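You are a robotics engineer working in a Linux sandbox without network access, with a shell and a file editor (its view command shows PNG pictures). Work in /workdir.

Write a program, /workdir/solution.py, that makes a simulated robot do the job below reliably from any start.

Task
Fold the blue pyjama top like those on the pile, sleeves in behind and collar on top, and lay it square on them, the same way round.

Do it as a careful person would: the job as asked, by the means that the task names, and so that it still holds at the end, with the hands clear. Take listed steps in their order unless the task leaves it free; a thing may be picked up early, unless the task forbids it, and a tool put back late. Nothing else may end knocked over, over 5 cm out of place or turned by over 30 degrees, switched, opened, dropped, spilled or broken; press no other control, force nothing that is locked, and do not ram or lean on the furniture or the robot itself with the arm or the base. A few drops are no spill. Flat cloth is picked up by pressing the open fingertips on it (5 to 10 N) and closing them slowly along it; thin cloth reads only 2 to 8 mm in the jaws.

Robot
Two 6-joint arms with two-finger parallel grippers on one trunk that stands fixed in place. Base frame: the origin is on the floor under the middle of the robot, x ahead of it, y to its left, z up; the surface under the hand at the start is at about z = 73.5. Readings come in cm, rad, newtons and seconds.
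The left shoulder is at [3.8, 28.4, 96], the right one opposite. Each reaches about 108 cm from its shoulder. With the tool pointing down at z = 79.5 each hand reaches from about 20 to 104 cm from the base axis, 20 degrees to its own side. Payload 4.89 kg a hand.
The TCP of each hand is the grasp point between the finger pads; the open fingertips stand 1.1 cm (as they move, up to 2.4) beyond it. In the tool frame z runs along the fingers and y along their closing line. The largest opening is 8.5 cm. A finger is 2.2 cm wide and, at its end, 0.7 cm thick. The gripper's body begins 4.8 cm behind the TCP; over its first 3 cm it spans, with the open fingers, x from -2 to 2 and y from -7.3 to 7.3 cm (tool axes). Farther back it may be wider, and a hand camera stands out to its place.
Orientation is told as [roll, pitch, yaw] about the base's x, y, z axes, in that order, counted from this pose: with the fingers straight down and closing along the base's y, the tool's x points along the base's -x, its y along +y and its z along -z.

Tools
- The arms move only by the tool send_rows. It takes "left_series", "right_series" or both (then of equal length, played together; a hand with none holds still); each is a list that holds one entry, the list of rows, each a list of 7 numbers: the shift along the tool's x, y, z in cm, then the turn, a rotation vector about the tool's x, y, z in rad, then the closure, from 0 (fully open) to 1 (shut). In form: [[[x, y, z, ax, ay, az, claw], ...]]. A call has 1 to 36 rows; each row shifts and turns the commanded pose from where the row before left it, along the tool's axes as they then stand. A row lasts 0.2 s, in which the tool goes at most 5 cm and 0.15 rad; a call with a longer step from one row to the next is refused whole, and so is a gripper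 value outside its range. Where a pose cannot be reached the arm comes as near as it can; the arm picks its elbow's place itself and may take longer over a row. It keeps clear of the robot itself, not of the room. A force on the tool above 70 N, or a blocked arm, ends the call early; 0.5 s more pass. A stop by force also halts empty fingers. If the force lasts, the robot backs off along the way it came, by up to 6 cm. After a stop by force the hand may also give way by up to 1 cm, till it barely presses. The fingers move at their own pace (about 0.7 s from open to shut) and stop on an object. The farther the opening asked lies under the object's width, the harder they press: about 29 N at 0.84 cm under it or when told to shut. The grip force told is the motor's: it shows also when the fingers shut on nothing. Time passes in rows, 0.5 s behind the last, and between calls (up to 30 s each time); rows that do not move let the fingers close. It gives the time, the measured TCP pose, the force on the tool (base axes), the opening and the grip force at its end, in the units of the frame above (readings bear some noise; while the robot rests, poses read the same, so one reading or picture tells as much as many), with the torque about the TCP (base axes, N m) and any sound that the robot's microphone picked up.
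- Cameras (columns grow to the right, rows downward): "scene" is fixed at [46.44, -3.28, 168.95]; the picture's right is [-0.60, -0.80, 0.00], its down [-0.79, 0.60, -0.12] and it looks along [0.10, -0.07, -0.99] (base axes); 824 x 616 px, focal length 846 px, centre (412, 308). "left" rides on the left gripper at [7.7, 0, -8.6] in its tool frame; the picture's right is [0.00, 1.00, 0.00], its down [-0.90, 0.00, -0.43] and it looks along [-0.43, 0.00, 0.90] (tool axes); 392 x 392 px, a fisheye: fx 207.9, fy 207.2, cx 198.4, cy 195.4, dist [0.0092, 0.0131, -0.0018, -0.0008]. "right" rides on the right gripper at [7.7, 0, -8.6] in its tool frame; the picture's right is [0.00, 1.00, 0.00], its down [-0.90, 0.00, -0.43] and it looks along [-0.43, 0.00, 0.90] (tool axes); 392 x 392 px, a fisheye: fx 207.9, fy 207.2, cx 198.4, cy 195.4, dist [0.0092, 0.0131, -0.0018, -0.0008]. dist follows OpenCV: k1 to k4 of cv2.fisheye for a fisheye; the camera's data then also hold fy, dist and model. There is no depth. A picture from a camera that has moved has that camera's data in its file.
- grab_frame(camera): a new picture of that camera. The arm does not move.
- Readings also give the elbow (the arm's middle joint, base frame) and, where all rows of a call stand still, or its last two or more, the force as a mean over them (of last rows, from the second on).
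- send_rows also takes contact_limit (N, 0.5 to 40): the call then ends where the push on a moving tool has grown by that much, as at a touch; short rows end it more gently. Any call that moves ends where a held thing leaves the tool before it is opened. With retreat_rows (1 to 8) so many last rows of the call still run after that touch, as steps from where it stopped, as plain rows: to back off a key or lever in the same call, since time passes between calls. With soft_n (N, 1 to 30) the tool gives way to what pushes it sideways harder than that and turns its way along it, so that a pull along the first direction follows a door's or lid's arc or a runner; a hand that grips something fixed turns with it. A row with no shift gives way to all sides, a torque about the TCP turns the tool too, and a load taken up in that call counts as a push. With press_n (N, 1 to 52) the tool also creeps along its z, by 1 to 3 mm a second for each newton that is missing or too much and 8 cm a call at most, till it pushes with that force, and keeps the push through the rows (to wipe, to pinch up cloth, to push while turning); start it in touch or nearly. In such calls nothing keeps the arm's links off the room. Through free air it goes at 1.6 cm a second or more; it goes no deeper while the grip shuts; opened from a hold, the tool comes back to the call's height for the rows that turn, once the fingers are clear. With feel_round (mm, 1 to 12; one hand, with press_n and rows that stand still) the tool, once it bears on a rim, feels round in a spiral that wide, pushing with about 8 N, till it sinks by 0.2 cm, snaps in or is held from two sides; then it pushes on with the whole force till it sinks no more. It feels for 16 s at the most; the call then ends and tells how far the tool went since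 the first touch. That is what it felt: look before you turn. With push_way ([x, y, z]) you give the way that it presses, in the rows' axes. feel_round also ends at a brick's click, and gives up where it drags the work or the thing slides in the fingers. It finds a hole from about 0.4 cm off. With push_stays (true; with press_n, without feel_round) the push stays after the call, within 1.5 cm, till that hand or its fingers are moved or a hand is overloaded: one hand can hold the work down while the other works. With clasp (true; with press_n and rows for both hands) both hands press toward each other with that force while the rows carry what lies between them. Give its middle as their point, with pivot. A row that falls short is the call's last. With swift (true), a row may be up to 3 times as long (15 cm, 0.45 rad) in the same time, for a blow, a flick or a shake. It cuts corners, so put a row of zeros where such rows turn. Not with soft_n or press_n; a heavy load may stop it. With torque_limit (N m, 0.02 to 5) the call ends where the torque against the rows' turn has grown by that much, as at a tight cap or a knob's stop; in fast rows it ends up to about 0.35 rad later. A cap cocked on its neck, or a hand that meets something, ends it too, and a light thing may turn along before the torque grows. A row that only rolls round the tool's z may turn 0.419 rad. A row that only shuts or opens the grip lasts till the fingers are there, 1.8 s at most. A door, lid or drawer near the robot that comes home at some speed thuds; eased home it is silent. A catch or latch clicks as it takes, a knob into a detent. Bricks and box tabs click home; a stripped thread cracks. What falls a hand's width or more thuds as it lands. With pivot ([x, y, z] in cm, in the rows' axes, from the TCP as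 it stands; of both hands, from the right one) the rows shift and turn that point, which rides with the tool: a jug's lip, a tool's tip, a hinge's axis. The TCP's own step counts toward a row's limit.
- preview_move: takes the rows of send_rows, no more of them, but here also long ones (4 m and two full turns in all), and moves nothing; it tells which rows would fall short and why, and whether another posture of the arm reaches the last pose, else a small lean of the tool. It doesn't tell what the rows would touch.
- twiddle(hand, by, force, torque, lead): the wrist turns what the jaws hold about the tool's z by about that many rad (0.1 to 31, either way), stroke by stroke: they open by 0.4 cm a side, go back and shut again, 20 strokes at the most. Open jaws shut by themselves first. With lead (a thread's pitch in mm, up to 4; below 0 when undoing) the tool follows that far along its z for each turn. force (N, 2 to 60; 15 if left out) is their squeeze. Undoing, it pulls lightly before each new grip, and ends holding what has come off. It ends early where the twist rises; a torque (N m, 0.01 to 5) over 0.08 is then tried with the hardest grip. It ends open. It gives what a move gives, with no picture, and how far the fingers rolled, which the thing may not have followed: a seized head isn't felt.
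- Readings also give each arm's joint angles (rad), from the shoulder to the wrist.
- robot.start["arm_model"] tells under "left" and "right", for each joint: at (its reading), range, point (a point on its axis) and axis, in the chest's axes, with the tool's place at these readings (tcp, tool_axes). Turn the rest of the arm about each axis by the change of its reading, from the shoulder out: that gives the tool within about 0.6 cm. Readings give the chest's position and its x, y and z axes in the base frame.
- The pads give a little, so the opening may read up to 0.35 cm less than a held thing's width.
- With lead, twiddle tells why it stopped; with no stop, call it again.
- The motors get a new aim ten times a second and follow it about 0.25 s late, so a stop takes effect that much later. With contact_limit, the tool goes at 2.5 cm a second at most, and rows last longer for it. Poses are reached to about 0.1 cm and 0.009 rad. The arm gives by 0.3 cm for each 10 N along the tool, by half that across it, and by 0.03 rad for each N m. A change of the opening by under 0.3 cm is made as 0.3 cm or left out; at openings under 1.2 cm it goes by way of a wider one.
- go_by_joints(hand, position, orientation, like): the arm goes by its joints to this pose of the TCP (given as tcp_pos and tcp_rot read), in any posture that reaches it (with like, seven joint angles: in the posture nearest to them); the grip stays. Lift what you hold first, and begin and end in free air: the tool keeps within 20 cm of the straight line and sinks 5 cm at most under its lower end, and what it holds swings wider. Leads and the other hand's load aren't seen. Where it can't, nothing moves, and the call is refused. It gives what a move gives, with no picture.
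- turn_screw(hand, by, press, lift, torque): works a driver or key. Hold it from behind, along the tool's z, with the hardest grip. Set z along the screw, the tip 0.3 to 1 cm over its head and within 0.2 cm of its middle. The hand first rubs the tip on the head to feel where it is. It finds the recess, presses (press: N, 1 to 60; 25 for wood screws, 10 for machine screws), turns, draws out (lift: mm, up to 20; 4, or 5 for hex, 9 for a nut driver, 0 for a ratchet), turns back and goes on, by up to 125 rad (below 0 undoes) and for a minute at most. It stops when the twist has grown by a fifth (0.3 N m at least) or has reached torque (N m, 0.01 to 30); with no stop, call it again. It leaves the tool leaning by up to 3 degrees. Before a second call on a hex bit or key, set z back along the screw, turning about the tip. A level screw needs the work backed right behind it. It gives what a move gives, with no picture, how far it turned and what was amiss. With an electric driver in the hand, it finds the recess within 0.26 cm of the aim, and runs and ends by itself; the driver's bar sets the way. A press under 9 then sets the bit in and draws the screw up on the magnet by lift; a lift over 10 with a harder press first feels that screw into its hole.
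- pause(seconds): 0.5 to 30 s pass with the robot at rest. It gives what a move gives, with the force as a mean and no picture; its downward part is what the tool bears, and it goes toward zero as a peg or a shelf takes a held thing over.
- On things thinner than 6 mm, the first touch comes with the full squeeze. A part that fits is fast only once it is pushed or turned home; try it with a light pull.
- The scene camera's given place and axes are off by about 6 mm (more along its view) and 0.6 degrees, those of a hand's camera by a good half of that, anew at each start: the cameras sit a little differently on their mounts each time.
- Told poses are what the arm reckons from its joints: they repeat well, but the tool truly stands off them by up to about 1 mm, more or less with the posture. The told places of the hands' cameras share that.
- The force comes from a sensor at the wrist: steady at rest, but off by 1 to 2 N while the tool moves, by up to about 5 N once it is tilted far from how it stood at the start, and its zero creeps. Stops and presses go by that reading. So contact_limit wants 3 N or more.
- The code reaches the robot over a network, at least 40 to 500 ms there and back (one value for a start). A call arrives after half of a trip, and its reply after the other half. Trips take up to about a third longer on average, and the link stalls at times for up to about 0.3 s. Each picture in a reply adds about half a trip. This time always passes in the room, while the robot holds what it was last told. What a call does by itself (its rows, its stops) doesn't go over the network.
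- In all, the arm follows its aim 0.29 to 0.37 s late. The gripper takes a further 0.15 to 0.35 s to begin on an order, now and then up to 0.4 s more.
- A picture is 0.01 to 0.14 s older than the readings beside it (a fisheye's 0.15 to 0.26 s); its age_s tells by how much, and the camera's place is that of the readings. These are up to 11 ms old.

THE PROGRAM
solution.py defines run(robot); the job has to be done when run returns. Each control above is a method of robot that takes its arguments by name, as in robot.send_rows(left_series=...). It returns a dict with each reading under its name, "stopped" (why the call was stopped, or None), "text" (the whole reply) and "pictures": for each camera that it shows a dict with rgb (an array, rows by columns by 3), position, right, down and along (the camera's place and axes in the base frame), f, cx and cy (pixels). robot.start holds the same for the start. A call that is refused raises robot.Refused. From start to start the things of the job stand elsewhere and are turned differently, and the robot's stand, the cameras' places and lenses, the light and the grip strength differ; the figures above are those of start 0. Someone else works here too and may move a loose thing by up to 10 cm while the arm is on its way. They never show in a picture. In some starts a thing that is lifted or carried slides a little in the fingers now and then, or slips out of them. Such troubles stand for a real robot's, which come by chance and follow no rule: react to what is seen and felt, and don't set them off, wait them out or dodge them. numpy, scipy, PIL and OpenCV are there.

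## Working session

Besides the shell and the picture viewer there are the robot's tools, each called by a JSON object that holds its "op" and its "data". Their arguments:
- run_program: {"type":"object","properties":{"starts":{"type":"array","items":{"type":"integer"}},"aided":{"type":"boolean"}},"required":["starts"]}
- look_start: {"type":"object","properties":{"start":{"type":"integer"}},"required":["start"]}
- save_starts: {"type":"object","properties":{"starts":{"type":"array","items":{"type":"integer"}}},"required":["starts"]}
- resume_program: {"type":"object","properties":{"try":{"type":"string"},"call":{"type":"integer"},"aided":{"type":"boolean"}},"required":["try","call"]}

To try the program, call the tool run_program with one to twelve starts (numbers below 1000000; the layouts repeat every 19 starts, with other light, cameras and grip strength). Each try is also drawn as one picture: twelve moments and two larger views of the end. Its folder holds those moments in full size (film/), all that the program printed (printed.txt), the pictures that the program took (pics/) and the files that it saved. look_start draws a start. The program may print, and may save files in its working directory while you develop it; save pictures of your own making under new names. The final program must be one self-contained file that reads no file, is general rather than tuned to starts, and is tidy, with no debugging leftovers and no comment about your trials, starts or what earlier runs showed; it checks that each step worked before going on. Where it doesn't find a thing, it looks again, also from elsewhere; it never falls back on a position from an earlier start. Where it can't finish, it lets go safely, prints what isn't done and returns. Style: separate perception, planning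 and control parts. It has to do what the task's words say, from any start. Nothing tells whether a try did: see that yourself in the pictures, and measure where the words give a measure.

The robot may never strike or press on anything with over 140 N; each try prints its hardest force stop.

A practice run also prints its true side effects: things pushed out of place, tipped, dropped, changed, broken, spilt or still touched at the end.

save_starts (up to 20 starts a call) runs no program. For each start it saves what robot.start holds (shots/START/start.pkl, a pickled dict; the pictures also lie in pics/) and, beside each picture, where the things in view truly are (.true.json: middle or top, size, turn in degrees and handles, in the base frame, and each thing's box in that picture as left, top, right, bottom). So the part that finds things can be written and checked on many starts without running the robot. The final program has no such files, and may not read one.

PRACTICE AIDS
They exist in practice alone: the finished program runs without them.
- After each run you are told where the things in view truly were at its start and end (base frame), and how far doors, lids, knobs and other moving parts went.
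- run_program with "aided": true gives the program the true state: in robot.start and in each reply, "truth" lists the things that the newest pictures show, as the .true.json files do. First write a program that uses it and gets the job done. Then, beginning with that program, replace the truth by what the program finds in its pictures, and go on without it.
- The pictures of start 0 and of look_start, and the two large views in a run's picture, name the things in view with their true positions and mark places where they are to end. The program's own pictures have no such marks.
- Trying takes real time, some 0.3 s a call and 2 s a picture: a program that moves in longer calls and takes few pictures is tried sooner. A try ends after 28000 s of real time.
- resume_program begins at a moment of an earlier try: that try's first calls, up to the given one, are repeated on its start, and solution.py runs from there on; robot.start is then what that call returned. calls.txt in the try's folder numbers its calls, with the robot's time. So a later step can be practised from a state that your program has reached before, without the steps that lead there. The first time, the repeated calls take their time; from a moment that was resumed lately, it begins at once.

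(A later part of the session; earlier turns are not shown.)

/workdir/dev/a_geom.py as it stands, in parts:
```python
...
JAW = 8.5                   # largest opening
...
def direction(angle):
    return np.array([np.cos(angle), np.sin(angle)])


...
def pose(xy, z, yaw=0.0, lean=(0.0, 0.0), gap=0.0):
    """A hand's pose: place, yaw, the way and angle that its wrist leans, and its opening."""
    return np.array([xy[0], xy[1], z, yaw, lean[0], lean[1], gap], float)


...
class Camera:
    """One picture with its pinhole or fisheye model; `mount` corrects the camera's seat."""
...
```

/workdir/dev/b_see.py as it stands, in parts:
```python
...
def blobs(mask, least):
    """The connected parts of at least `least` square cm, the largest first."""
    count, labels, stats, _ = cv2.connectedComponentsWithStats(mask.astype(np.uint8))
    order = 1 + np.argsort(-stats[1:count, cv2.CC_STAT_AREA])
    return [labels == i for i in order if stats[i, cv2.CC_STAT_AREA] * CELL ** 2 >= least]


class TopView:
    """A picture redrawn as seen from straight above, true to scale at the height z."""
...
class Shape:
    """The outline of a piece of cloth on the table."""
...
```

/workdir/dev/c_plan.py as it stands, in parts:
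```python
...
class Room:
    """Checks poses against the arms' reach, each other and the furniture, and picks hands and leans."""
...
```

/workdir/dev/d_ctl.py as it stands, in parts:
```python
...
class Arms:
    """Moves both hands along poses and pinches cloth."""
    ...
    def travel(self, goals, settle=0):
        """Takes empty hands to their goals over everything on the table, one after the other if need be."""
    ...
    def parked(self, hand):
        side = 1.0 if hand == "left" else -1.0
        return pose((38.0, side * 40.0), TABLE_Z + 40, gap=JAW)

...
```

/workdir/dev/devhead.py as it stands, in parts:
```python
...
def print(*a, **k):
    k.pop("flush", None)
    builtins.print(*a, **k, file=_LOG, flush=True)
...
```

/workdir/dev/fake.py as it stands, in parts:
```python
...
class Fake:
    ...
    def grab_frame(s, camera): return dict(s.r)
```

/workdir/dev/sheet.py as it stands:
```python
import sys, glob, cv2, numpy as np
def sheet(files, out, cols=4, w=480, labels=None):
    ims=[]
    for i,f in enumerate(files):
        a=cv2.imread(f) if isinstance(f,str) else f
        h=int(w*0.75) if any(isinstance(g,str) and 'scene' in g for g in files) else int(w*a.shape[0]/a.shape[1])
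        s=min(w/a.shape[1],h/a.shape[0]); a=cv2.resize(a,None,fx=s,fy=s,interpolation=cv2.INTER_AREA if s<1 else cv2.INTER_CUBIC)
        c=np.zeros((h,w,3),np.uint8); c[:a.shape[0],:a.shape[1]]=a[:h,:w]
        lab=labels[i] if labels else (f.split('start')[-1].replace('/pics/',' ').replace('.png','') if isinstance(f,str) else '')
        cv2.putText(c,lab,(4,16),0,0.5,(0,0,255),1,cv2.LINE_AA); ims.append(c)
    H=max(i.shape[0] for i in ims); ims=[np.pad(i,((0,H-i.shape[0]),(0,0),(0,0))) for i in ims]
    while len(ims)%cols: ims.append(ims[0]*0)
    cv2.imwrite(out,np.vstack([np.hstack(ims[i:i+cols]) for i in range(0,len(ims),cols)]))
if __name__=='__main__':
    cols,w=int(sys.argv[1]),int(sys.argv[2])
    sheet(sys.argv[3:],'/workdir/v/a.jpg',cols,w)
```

View /workdir/v/a.jpg

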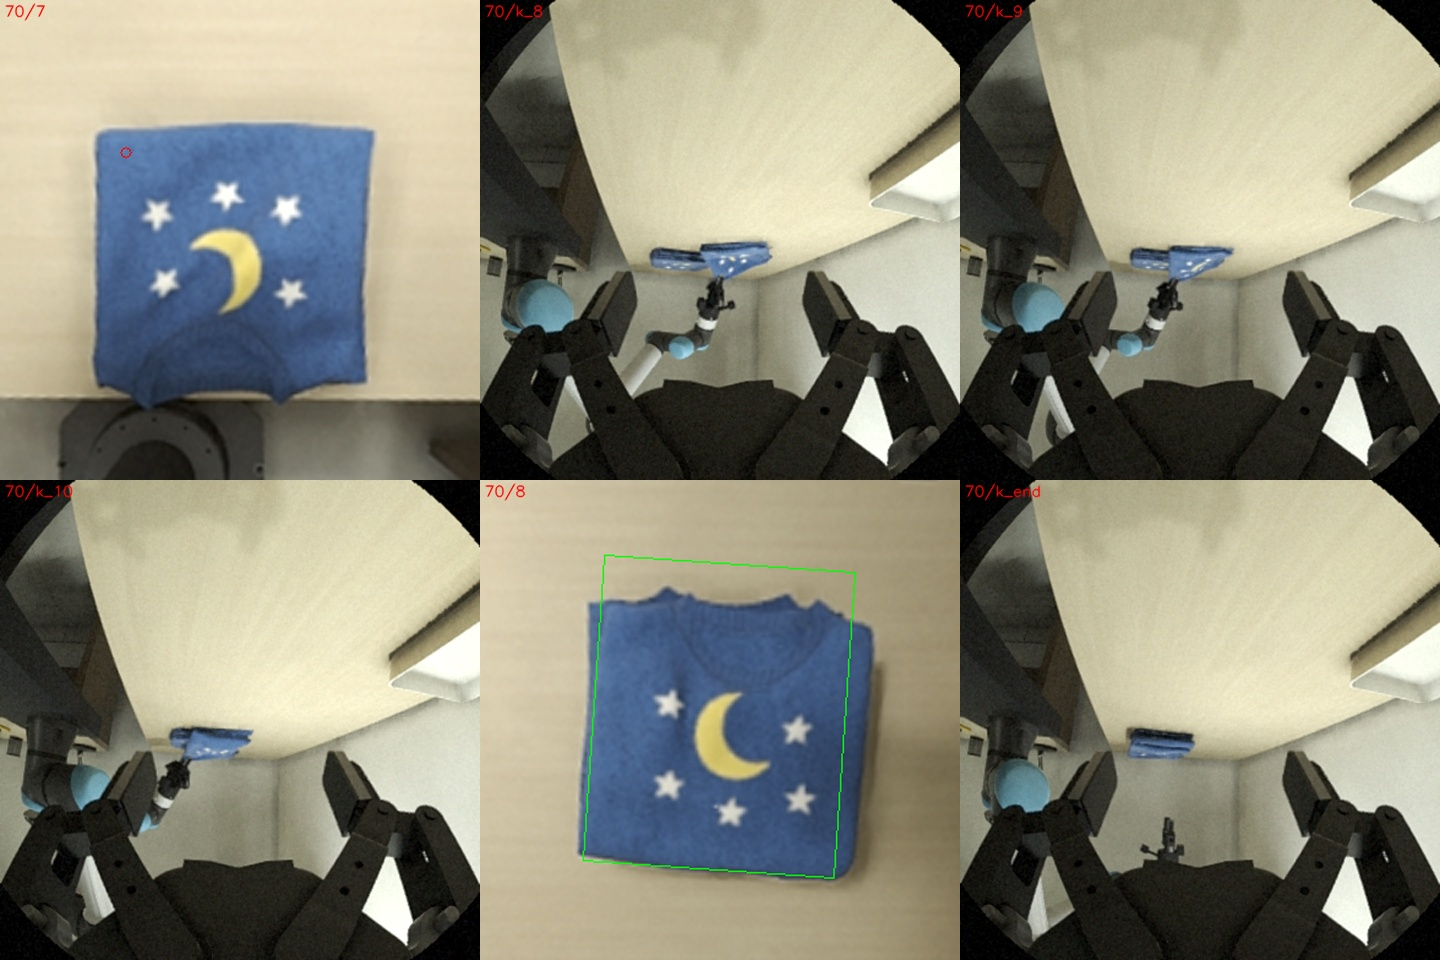

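View /workdir/runs/011_start70/film.png

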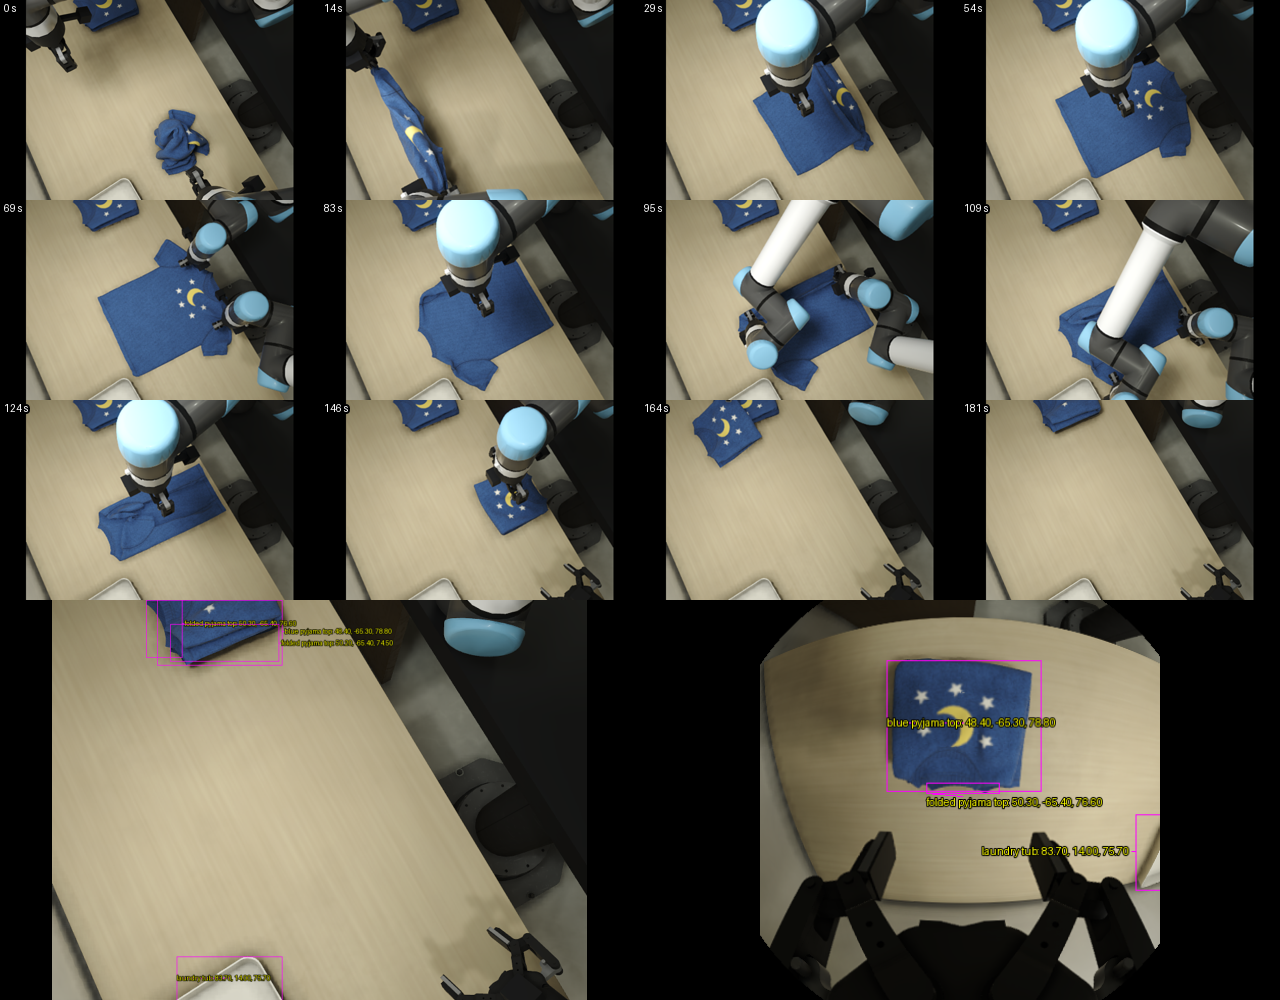

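```bash
cd /workdir/dev; python3 - <<'E'
import cv2,glob,numpy as np
from sheet import sheet
ims=[];labs=[]
for s in (16,13,51,32,21):
    fs=sorted(glob.glob(f'/workdir/runs/011_start{s}/k_*.png'),key=lambda f:int(f.split('_')[-1][:-4].replace('end','99')))
    for f in (fs+[fs[-1]]*4)[:4]:
        a=cv2.imread(f)[165:275,110:260][::-1,::-1]
        ims.append(cv2.resize(a,None,fx=3,fy=3,interpolation=cv2.INTER_CUBIC));labs.append(f'{s} {f.split("/")[-1]}')
sheet(ims,'/workdir/v/a.jpg',4,400,labs)
E
python3 - <<'E'
import json
print(json.dumps(json.load(open('/workdir/shots/13/pics/000_scene.true.json'))['things'])[:1500])
print(json.dumps(json.load(open('/workdir/shots/13/pics/000_right.true.json'))['things'])[:1500])
E
grep -A12 PATH /workdir/runs/011_start16/log.txt; tail -12 /workdir/runs/011_start16/log.txt | cut -c1-150
```

```text
[{"name": "blue pyjama top", "centre": [51.6, -5.0, 77.0], "corners": [[56.4, -12.6, 73.7], [59.7, 3.3, 74.6], [43.7, 3.4, 73.6], [42.4, -11.9, 73.7]], "top_z": 85.2, "own_corners": [[53.4, -9.2, 73.8], [52.8, -5.1, 73.6], [57.2, 1.5, 73.6], [42.2, -9.7, 73.6]], "lies_open": 0.2, "neck": [48.7, -0.3, 74.2], "box": [331, 255, 525, 422]}, {"name": "cover of the grey paperback book", "centre": [83.0, 47.0, 106.9], "handles": [[83.7, 40.8, 107.0]], "moves": "turns", "axis": [-0.99, -0.1, 0.0], "pivot": [82.3, 53.4, 107.0], "now": -0.0, "shut_open": [0.0, 180.0]}, {"name": "front half of the grey paperback book", "centre": [83.0, 47.0, 106.4], "handles": [[83.7, 40.8, 106.4]], "moves": "turns", "axis": [-0.99, -0.1, 0.0], "pivot": [82.3, 53.4, 106.0], "now": -0.0, "shut_open": [0.0, 180.0]}, {"name": "grey paperback book", "centre": [83.0, 47.0, 105.5], "size": [12.9, 19.8, 1.0], "yaw": -84.0, "tilt": 0, "foot_top_z": [105.0, 106.0]}]
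[{"name": "blue pyjama top", "centre": [51.6, -5.0, 77.0], "corners": [[56.4, -12.6, 73.7], [59.7, 3.3, 74.6], [43.7, 3.4, 73.6], [42.4, -11.9, 73.7]], "top_z": 85.2, "own_corners": [[53.4, -9.2, 73.8], [52.8, -5.1, 73.6], [57.2, 1.5, 73.6], [42.2, -9.7, 73.6]], "lies_open": 0.2, "neck": [48.7, -0.3, 74.2], "box": [257, 76, 354, 176]}, {"name": "cover of the grey paperback book", "centre": [83.0, 47.0, 106.9], "handles": [[83.7, 40.8, 107.0]], "moves": "turns", "axis": [-0.99, -0.1, 0.0], "pivot": [82.3, 53.4, 107.0], "now": -0.0, "shut_open": [0.0, 180.0]}, {"name": "front half of the grey paperback book", "centre": [83.0, 47.0, 106.4], "handles": [[83.7, 40.8, 106.4]], "moves": "turns", "axis": [-0.99, -0.1, 0.0], "pivot": [82.3, 53.4, 106.0], "now": -0.0, "shut_open": [0.0, 180.0]}, {"name": "grey paperback book", "centre": [83.0, 47.0, 105.5], "size": [12.9, 19.8, 1.0], "yaw": -84.0, "tilt": 0, "foot_top_z": [105.0, 106.0]}]
PATH [[ 58.65 -21.62  77.4   -0.31]
 [ 66.77 -26.2   77.4   -0.59]
 [ 73.25 -32.19  77.4   -0.85]
 [ 78.07 -39.12  77.4   -1.08]
 [ 80.84 -46.76  77.4   -1.32]
 [ 80.74 -54.77  77.4   -1.59]
 [ 76.55 -62.17  79.55  -1.96]
 [ 67.96 -66.66  82.6   -2.42]
 [ 57.78 -66.95  82.6   -2.9 ]
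 [ 47.9  -65.54  82.6   -3.27]
 [ 42.3  -67.7   81.3   -3.27]]
PLAN cost 0.45 cpu 0.1
  mv t=137.0 w=1062 n=20  | l [43.97 12.02 94.05 -1.3  -0.2   0.8 ] g8.51 F[-1.2, -0.1, -1.0] | r [ 49.15 -19.84  76.62   2.23   0.09  -0.12] g4.51 F[0.2, -0.2, 2.5] 
PLAN cost 0.45 cpu 0.1
  mv t=137.0 w=1062 n=20  | l [43.97 12.02 94.05 -1.3  -0.2   0.8 ] g8.51 F[-1.2, -0.1, -1.0] | r [ 49.15 -19.84  76.62   2.23   0.09  -0.12] g4.51 F[
  mv t=138.3 w=1084 n=3 {'press_n': 7.0} | r [ 49.18 -19.85  76.47   2.23   0.09  -0.11] g4.54 F[-0.6, 0.3, 6.2] 
  mv t=140.5 w=1125 n=2 {'press_n': 7.0} | r [ 49.15 -19.88  76.72   2.23   0.09  -0.12] g0.64 F[-0.9, -0.5, 8.9] 
  mv t=147.2 w=1227 n=30  | r [ 68.15 -66.52  82.28  -0.18  -0.2   -0.56] g0.58 F[0.2, -0.6, -0.7] 
  mv t=149.0 w=1271 n=5  | r [ 57.77 -66.86  82.6   -0.67  -0.45  -0.4 ] g0.58 F[0.7, -0.8, -1.2] 
  mv t=150.5 w=1320 n=4  | r [ 47.92 -65.55  82.63  -1.03  -0.56  -0.21] g0.58 F[0.9, -0.8, -1.2] 
  mv t=151.7 w=1356 n=2  | r [ 41.04 -68.18  81.34  -1.03  -0.56  -0.22] g0.58 F[1.0, -0.9, -0.9] 
  mv t=153.4 w=1400 n=2  | r [ 40.27 -68.49  81.35  -1.03  -0.56  -0.22] g2.43 F[0.2, -0.8, -1.3] 
  mv t=154.7 w=1419 n=3  | r [ 37.06 -69.8   84.27  -1.03  -0.56  -0.22] g2.43 F[0.1, -0.7, -1.7] 
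  mv t=157.7 w=1422 n=12  | l [44.02 12.02 93.95 -1.3  -0.2   0.8 ] g8.51 F[-1.3, -0.7, -0.6] | r [ 56.2  -64.07 103.52   0.    -0.    -0.  ] g8.51 F[
VIEW 8 area 398 [{'own_corners': [[61.4, -62.1, 76.4], [59.8, -69.7, 76.0], [49.0, -68.2, 78.6], [50.8, -67.4, 79.3]], 'neck': [59.1, -67.0, 76.0], 't
```

View /workdir/v/a.jpg

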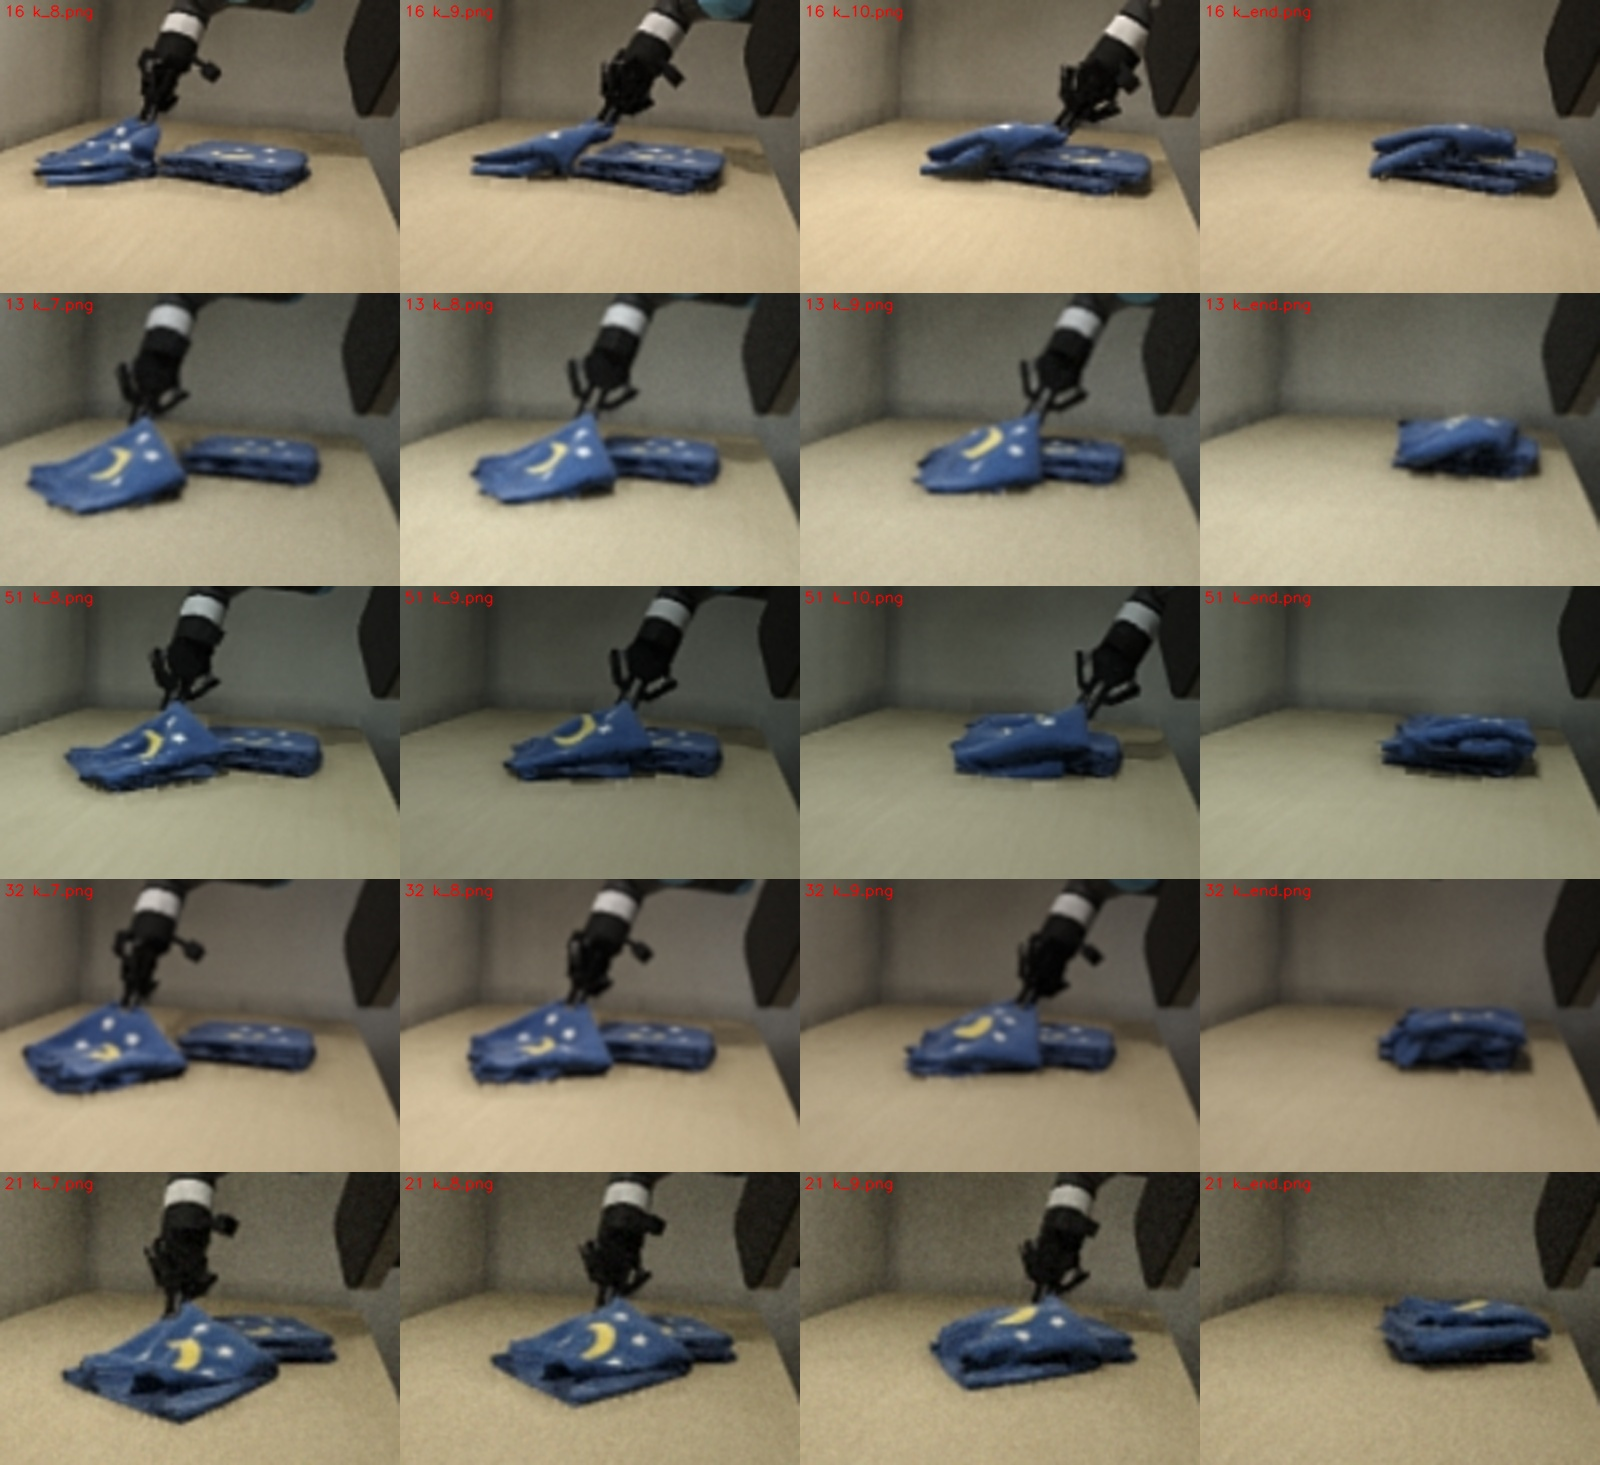

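```bash
cd /workdir/dev; mv e6.py e7.py base.py old/ 2>/dev/null
cat > s1.py <<'E'

def run(robot):
    room = Room(robot.start); A = Arms(robot, room)
    out = {}
    def shot(tag, cam):
        r = robot.grab_frame(camera=cam); out[tag] = dict(r["pictures"][cam], truth=r.get("truth")); return Camera(r["pictures"][cam])
    A.travel(dict(left=pose((50, 5), 122, gap=JAW), right=pose((50, -58), 122, gap=JAW)), settle=2)
    l, r = shot("L", "left"), shot("R", "right"); shot("S", "scene")
    ps = [Shape(b) for b in blobs(TopView(r, 77).cloth, 150)]
    pile = min(ps, key=lambda s: s.centre[1]).centre
    heap = max([Shape(b) for b in blobs(TopView(l, 76).cloth, 100)], key=lambda s: s.centre[1] if s.centre[1] < 25 else -200).centre
    print(pile, heap)
    A.travel(dict(left=pose(heap + (5, 0), 112, gap=JAW), right=pose(pile + (3, 0), 106, gap=JAW)), settle=2)
    shot("H", "left"); shot("P0", "right")
    for k, yaw in enumerate((1.3, -1.9)):
        A.travel(dict(left=A.parked("left"), right=pose(pile - 2 * direction(yaw), 104, yaw, gap=JAW)), settle=2)
        shot("P%d" % (k + 1), "right")
    A.travel(dict(left=A.parked("left"), right=pose(heap + (5, 0), 112, gap=JAW)), settle=2)
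    shot("H2", "right")
    pickle.dump(out, open("survey.pkl", "wb"))
E
./mk.sh a_geom.py devhead.py b_see.py c_plan.py d_ctl.py s1.py
```

```text
built
```

{"op": "run_program", "data": {"starts": [0,1,2,3,4,5,6,7,8,9], "aided": true}}

```text
start 0: the program ran to its end; ended at 22 s after 13 calls; force stops 0; side effects: none; picture: runs/012_start0/film.png
truly, at the start (base frame, cm): blue pyjama top middle [66.6, -9.2, 77.0], its own corners (two of the hem, then the upper outer ends) [[67.8, -13.7, 73.8], [67.9, -9.5, 73.6], [73.1, -3.6, 73.6], [56.7, -12.7, 73.6]], the middle of its top edge [64.4, -4.1, 74.1], 21% lying open; folded pyjama top middle [72.1, -53.6, 76.6], turned -80.0 degrees; folded pyjama top middle [72.0, -52.6, 74.5], turned -82.0 degrees; grey paperback book middle [93.0, 47.0, 105.5], turned -84.0 degrees; front half of the grey paperback book middle [93.0, 47.0, 106.4], turned to -0.0 degrees (shut 0.0, open 180.0); cover of the grey paperback book middle [93.0, 47.0, 106.9], turned to -0.0 degrees (shut 0.0, open 180.0)
truly, at the end (base frame, cm): blue pyjama top middle [66.6, -9.2, 77.0], its own corners (two of the hem, then the upper outer ends) [[67.8, -13.7, 73.8], [67.9, -9.5, 73.6], [73.1, -3.6, 73.6], [56.7, -12.7, 73.6]], the middle of its top edge [64.4, -4.1, 74.1], 21% lying open
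truly, parts that move: front half of the grey paperback book turns from 0 (shut) to 180 (open) degrees: -0 at the start, -0 to -0 on the way, -0 at the end; cover of the grey paperback book turns from 0 (shut) to 180 (open) degrees: -0 at the start, -0 to -0 on the way, -0 at the end

start 1: the program ran to its end; ended at 26 s after 13 calls; force stops 0; side effects: none; picture: runs/012_start1/film.png
truly, at the start (base frame, cm): blue pyjama top middle [52.8, -21.9, 77.0], its own corners (two of the hem, then the upper outer ends) [[54.0, -26.3, 73.8], [54.1, -22.2, 73.6], [59.3, -16.3, 73.6], [42.9, -25.3, 73.6]], the middle of its top edge [50.6, -16.8, 74.2], 21% lying open; folded pyjama top middle [45.9, -68.9, 76.6], turned -99.0 degrees; folded pyjama top middle [45.7, -69.1, 74.5], turned -101.0 degrees; laundry tub middle [83.7, 4.0, 75.7], turned -86.0 degrees; cover of the grey paperback book middle [83.0, 37.0, 106.9], turned to -0.0 degrees (shut 0.0, open 180.0); front half of the grey paperback book middle [83.0, 37.0, 106.4], turned to -0.0 degrees (shut 0.0, open 180.0); grey paperback book middle [83.0, 37.0, 105.5], turned -84.0 degrees
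truly, at the end (base frame, cm): blue pyjama top middle [52.8, -21.9, 77.0], its own corners (two of the hem, then the upper outer ends) [[54.0, -26.3, 73.8], [54.1, -22.2, 73.6], [59.3, -16.3, 73.6], [42.9, -25.3, 73.6]], the middle of its top edge [50.6, -16.8, 74.2], 21% lying open
truly, parts that move: cover of the grey paperback book turns from 0 (shut) to 180 (open) degrees: -0 at the start, -0 to -0 on the way, -0 at the end; front half of the grey paperback book turns from 0 (shut) to 180 (open) degrees: -0 at the start, -0 to -0 on the way, -0 at the end

start 2: the program ran to its end; ended at 23 s after 13 calls; force stops 0; side effects: none; picture: runs/012_start2/film.png
truly, at the start (base frame, cm): blue pyjama top middle [49.9, -2.9, 77.0], its own corners (two of the hem, then the upper outer ends) [[51.0, -7.4, 73.8], [51.2, -3.2, 73.6], [56.5, 2.6, 73.6], [40.0, -6.2, 73.6]], the middle of its top edge [47.8, 2.2, 74.1], 21% lying open; front half of the grey paperback book middle [83.0, 47.0, 106.4], turned to -0.0 degrees (shut 0.0, open 180.0); cover of the grey paperback book middle [83.0, 47.0, 106.9], turned to -0.0 degrees (shut 0.0, open 180.0); grey paperback book middle [83.0, 47.0, 105.5], turned -84.0 degrees; laundry tub middle [83.7, 14.0, 75.7], turned -86.0 degrees; folded pyjama top middle [49.4, -60.1, 76.6], turned -67.0 degrees; folded pyjama top middle [49.1, -59.9, 74.5], turned -69.0 degrees
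truly, at the end (base frame, cm): blue pyjama top middle [49.9, -2.9, 77.0], its own corners (two of the hem, then the upper outer ends) [[51.0, -7.4, 73.8], [51.2, -3.2, 73.6], [56.5, 2.6, 73.6], [40.0, -6.2, 73.6]], the middle of its top edge [47.8, 2.2, 74.1], 21% lying open
truly, parts that move: front half of the grey paperback book turns from 0 (shut) to 180 (open) degrees: -0 at the start, -0 to -0 on the way, -0 at the end; cover of the grey paperback book turns from 0 (shut) to 180 (open) degrees: -0 at the start, -0 to -0 on the way, -0 at the end

start 3: the program ran to its end; ended at 20 s after 13 calls; force stops 0; side effects: none; picture: runs/012_start3/film.png
truly, at the start (base frame, cm): blue pyjama top middle [51.9, -14.5, 77.0], its own corners (two of the hem, then the upper outer ends) [[54.2, -18.5, 73.8], [53.2, -14.4, 73.6], [56.6, -7.4, 73.6], [43.3, -20.4, 73.6]], the middle of its top edge [48.4, -10.2, 74.1], 21% lying open; folded pyjama top middle [50.8, -61.0, 76.6], turned -88.0 degrees; folded pyjama top middle [50.7, -60.6, 74.5], turned -91.0 degrees
truly, at the end (base frame, cm): blue pyjama top middle [51.9, -14.5, 77.0], its own corners (two of the hem, then the upper outer ends) [[54.2, -18.5, 73.8], [53.2, -14.4, 73.6], [56.6, -7.4, 73.6], [43.3, -20.4, 73.6]], the middle of its top edge [48.4, -10.2, 74.1], 21% lying open

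start 4: the program ran to its end; ended at 21 s after 13 calls; force stops 0; side effects: none; picture: runs/012_start4/film.png
truly, at the start (base frame, cm): blue pyjama top middle [45.9, -20.6, 77.0], its own corners (two of the hem, then the upper outer ends) [[47.4, -25.0, 73.8], [47.2, -20.9, 73.6], [52.1, -14.7, 73.6], [36.2, -24.5, 73.6]], the middle of its top edge [43.5, -15.7, 74.2], 21% lying open; folded pyjama top middle [46.7, -79.8, 76.6], turned -60.0 degrees; folded pyjama top middle [46.3, -79.9, 74.5], turned -62.0 degrees
truly, at the end (base frame, cm): blue pyjama top middle [45.9, -20.6, 77.0], its own corners (two of the hem, then the upper outer ends) [[47.4, -25.0, 73.8], [47.2, -20.9, 73.6], [52.1, -14.7, 73.6], [36.2, -24.5, 73.6]], the middle of its top edge [43.5, -15.7, 74.2], 21% lying open; cover of the grey paperback book middle [78.0, 32.0, 106.9], turned to -0.0 degrees (shut 0.0, open 180.0); front half of the grey paperback book middle [78.0, 32.0, 106.4], turned to -0.0 degrees (shut 0.0, open 180.0); grey paperback book middle [78.0, 32.0, 105.5], turned -84.0 degrees
truly, parts that move: cover of the grey paperback book turns from 0 (shut) to 180 (open) degrees: -0 at the start, -0 to -0 on the way, -0 at the end; front half of the grey paperback book turns from 0 (shut) to 180 (open) degrees: -0 at the start, -0 to -0 on the way, -0 at the end

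start 5: the program ran to its end; ended at 24 s after 13 calls; force stops 0; side effects: none; picture: runs/012_start5/film.png
truly, at the start (base frame, cm): blue pyjama top middle [54.9, -13.7, 77.0], its own corners (two of the hem, then the upper outer ends) [[53.8, -18.2, 73.8], [55.9, -14.6, 73.6], [63.3, -11.9, 73.6], [44.6, -11.9, 73.6]], the middle of its top edge [55.4, -8.2, 74.2], 21% lying open; folded pyjama top middle [53.1, -62.0, 76.6], turned -87.0 degrees; folded pyjama top middle [53.0, -61.6, 74.5], turned -90.0 degrees; cover of the grey paperback book middle [88.0, 42.0, 106.9], turned to -0.0 degrees (shut 0.0, open 180.0); front half of the grey paperback book middle [88.0, 42.0, 106.4], turned to -0.0 degrees (shut 0.0, open 180.0); grey paperback book middle [88.0, 42.0, 105.5], turned -84.0 degrees
truly, at the end (base frame, cm): blue pyjama top middle [54.9, -13.7, 77.0], its own corners (two of the hem, then the upper outer ends) [[53.8, -18.2, 73.8], [55.9, -14.6, 73.6], [63.3, -11.9, 73.6], [44.6, -11.9, 73.6]], the middle of its top edge [55.4, -8.2, 74.2], 21% lying open
truly, parts that move: cover of the grey paperback book turns from 0 (shut) to 180 (open) degrees: -0 at the start, -0 to -0 on the way, -0 at the end; front half of the grey paperback book turns from 0 (shut) to 180 (open) degrees: -0 at the start, -0 to -0 on the way, -0 at the end

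start 6: the program ran to its end; ended at 24 s after 13 calls; force stops 0; side effects: none; picture: runs/012_start6/film.png
truly, at the start (base frame, cm): blue pyjama top middle [39.0, -4.5, 77.0], its own corners (two of the hem, then the upper outer ends) [[39.7, -9.1, 73.8], [40.2, -5.0, 73.6], [46.0, 0.3, 73.6], [28.8, -6.9, 73.6]], the middle of its top edge [37.3, 0.7, 74.2], 21% lying open; laundry tub middle [73.7, 14.0, 75.7], turned -86.0 degrees; cover of the grey paperback book middle [73.0, 47.0, 106.9], turned to -0.0 degrees (shut 0.0, open 180.0); front half of the grey paperback book middle [73.0, 47.0, 106.4], turned to -0.0 degrees (shut 0.0, open 180.0); grey paperback book middle [73.0, 47.0, 105.5], turned -84.0 degrees; folded pyjama top middle [39.9, -67.0, 76.6], turned -88.0 degrees
truly, at the end (base frame, cm): blue pyjama top middle [39.0, -4.5, 77.0], its own corners (two of the hem, then the upper outer ends) [[39.7, -9.1, 73.8], [40.2, -5.0, 73.6], [46.0, 0.3, 73.6], [28.8, -6.9, 73.6]], the middle of its top edge [37.3, 0.7, 74.2], 21% lying open; cover of the grey paperback book middle [73.0, 47.0, 106.9], turned to -0.0 degrees (shut 0.0, open 180.0); front half of the grey paperback book middle [73.0, 47.0, 106.4], turned to -0.0 degrees (shut 0.0, open 180.0); grey paperback book middle [73.0, 47.0, 105.5], turned -84.0 degrees
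truly, parts that move: cover of the grey paperback book turns from 0 (shut) to 180 (open) degrees: -0 at the start, -0 to -0 on the way, -0 at the end; front half of the grey paperback book turns from 0 (shut) to 180 (open) degrees: -0 at the start, -0 to -0 on the way, -0 at the end

start 7: the program crashed; ended at 6 s after 5 calls; force stops 0; side effects: none; picture: runs/012_start7/film.png
truly, at the start (base frame, cm): blue pyjama top middle [56.4, -27.3, 77.0], its own corners (two of the hem, then the upper outer ends) [[56.7, -31.9, 73.8], [57.6, -27.8, 73.6], [63.7, -22.9, 73.6], [46.0, -28.9, 73.6]], the middle of its top edge [55.1, -21.9, 74.1], 21% lying open; folded pyjama top middle [53.9, -78.8, 76.6], turned -84.0 degrees; folded pyjama top middle [53.9, -78.1, 74.5], turned -87.0 degrees; cover of the grey paperback book middle [83.0, 27.0, 106.9], turned to -0.0 degrees (shut 0.0, open 180.0); front half of the grey paperback book middle [83.0, 27.0, 106.4], turned to -0.0 degrees (shut 0.0, open 180.0); grey paperback book middle [83.0, 27.0, 105.5], turned -84.0 degrees; laundry tub middle [83.7, -6.0, 75.7], turned -86.0 degrees
truly, at the end (base frame, cm): blue pyjama top middle [56.4, -27.3, 77.0], its own corners (two of the hem, then the upper outer ends) [[56.7, -31.9, 73.8], [57.6, -27.8, 73.6], [63.7, -22.9, 73.6], [46.0, -28.9, 73.6]], the middle of its top edge [55.1, -21.9, 74.1], 21% lying open; folded pyjama top middle [53.9, -78.8, 76.6], turned -84.0 degrees; folded pyjama top middle [53.9, -78.1, 74.5], turned -87.0 degrees
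truly, parts that move: cover of the grey paperback book turns from 0 (shut) to 180 (open) degrees: -0 at the start, -0 to -0 on the way, -0 at the end; front half of the grey paperback book turns from 0 (shut) to 180 (open) degrees: -0 at the start, -0 to -0 on the way, -0 at the end
Traceback (most recent call last):
  File "solution.py", line 604, in run
    A.travel(dict(left=pose(heap + (5, 0), 112, gap=JAW), right=pose(pile + (3, 0), 106, gap=JAW)), settle=2)
    ~~~~~~~~^^^^^^^^^^^^^^^^^^^^^^^^^^^^^^^^^^^^^^^^^^^^^^^^^^^^^^^^^^^^^^^^^^^^^^^^^^^^^^^^^^^^^^^^^^^^^^^^^
  File "solution.py", line 528, in travel
    raise Trouble("an arm did not get to its place")
<run_path>.Trouble: an arm did not get to its place

start 8: the program ran to its end; ended at 21 s after 13 calls; force stops 0; side effects: none; picture: runs/012_start8/film.png
truly, at the start (base frame, cm): blue pyjama top middle [57.6, -18.6, 77.0], its own corners (two of the hem, then the upper outer ends) [[58.4, -23.2, 73.8], [58.8, -19.1, 73.6], [64.6, -13.7, 73.6], [47.4, -21.1, 73.6]], the middle of its top edge [55.9, -13.4, 74.1], 20% lying open; cover of the grey paperback book middle [88.0, 32.0, 106.9], turned to -0.0 degrees (shut 0.0, open 180.0); front half of the grey paperback book middle [88.0, 32.0, 106.4], turned to -0.0 degrees (shut 0.0, open 180.0); grey paperback book middle [88.0, 32.0, 105.5], turned -84.0 degrees
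truly, at the end (base frame, cm): blue pyjama top middle [57.6, -18.6, 77.0], its own corners (two of the hem, then the upper outer ends) [[58.4, -23.2, 73.8], [58.8, -19.1, 73.6], [64.6, -13.7, 73.6], [47.4, -21.1, 73.6]], the middle of its top edge [55.9, -13.4, 74.1], 20% lying open
truly, parts that move: cover of the grey paperback book turns from 0 (shut) to 180 (open) degrees: -0 at the start, -0 to -0 on the way, -0 at the end; front half of the grey paperback book turns from 0 (shut) to 180 (open) degrees: -0 at the start, -0 to -0 on the way, -0 at the end

start 9: the program ran to its end; ended at 18 s after 13 calls; force stops 0; side effects: none; picture: runs/012_start9/film.png
truly, at the start (base frame, cm): blue pyjama top middle [48.9, -7.7, 77.0], its own corners (two of the hem, then the upper outer ends) [[50.5, -12.1, 73.8], [50.2, -7.9, 73.6], [54.9, -1.6, 73.6], [39.4, -11.9, 73.6]], the middle of its top edge [46.3, -2.8, 74.2], 20% lying open; folded pyjama top middle [56.1, -63.2, 76.6], turned -108.0 degrees; folded pyjama top middle [55.9, -62.7, 74.5], turned -111.0 degrees; laundry tub middle [78.7, 9.0, 75.7], turned -86.0 degrees; front half of the grey paperback book middle [78.0, 42.0, 106.4], turned to -0.0 degrees (shut 0.0, open 180.0); cover of the grey paperback book middle [78.0, 42.0, 106.9], turned to -0.0 degrees (shut 0.0, open 180.0); grey paperback book middle [78.0, 42.0, 105.5], turned -84.0 degrees
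truly, at the end (base frame, cm): blue pyjama top middle [48.9, -7.7, 77.0], its own corners (two of the hem, then the upper outer ends) [[50.5, -12.1, 73.8], [50.2, -7.9, 73.6], [54.9, -1.6, 73.6], [39.4, -11.9, 73.6]], the middle of its top edge [46.3, -2.8, 74.2], 20% lying open; cover of the grey paperback book middle [78.0, 42.0, 106.9], turned to -0.0 degrees (shut 0.0, open 180.0); front half of the grey paperback book middle [78.0, 42.0, 106.4], turned to -0.0 degrees (shut 0.0, open 180.0); grey paperback book middle [78.0, 42.0, 105.5], turned -84.0 degrees
truly, parts that move: front half of the grey paperback book turns from 0 (shut) to 180 (open) degrees: -0 at the start, -0 to -0 on the way, -0 at the end; cover of the grey paperback book turns from 0 (shut) to 180 (open) degrees: -0 at the start, -0 to -0 on the way, -0 at the end
```

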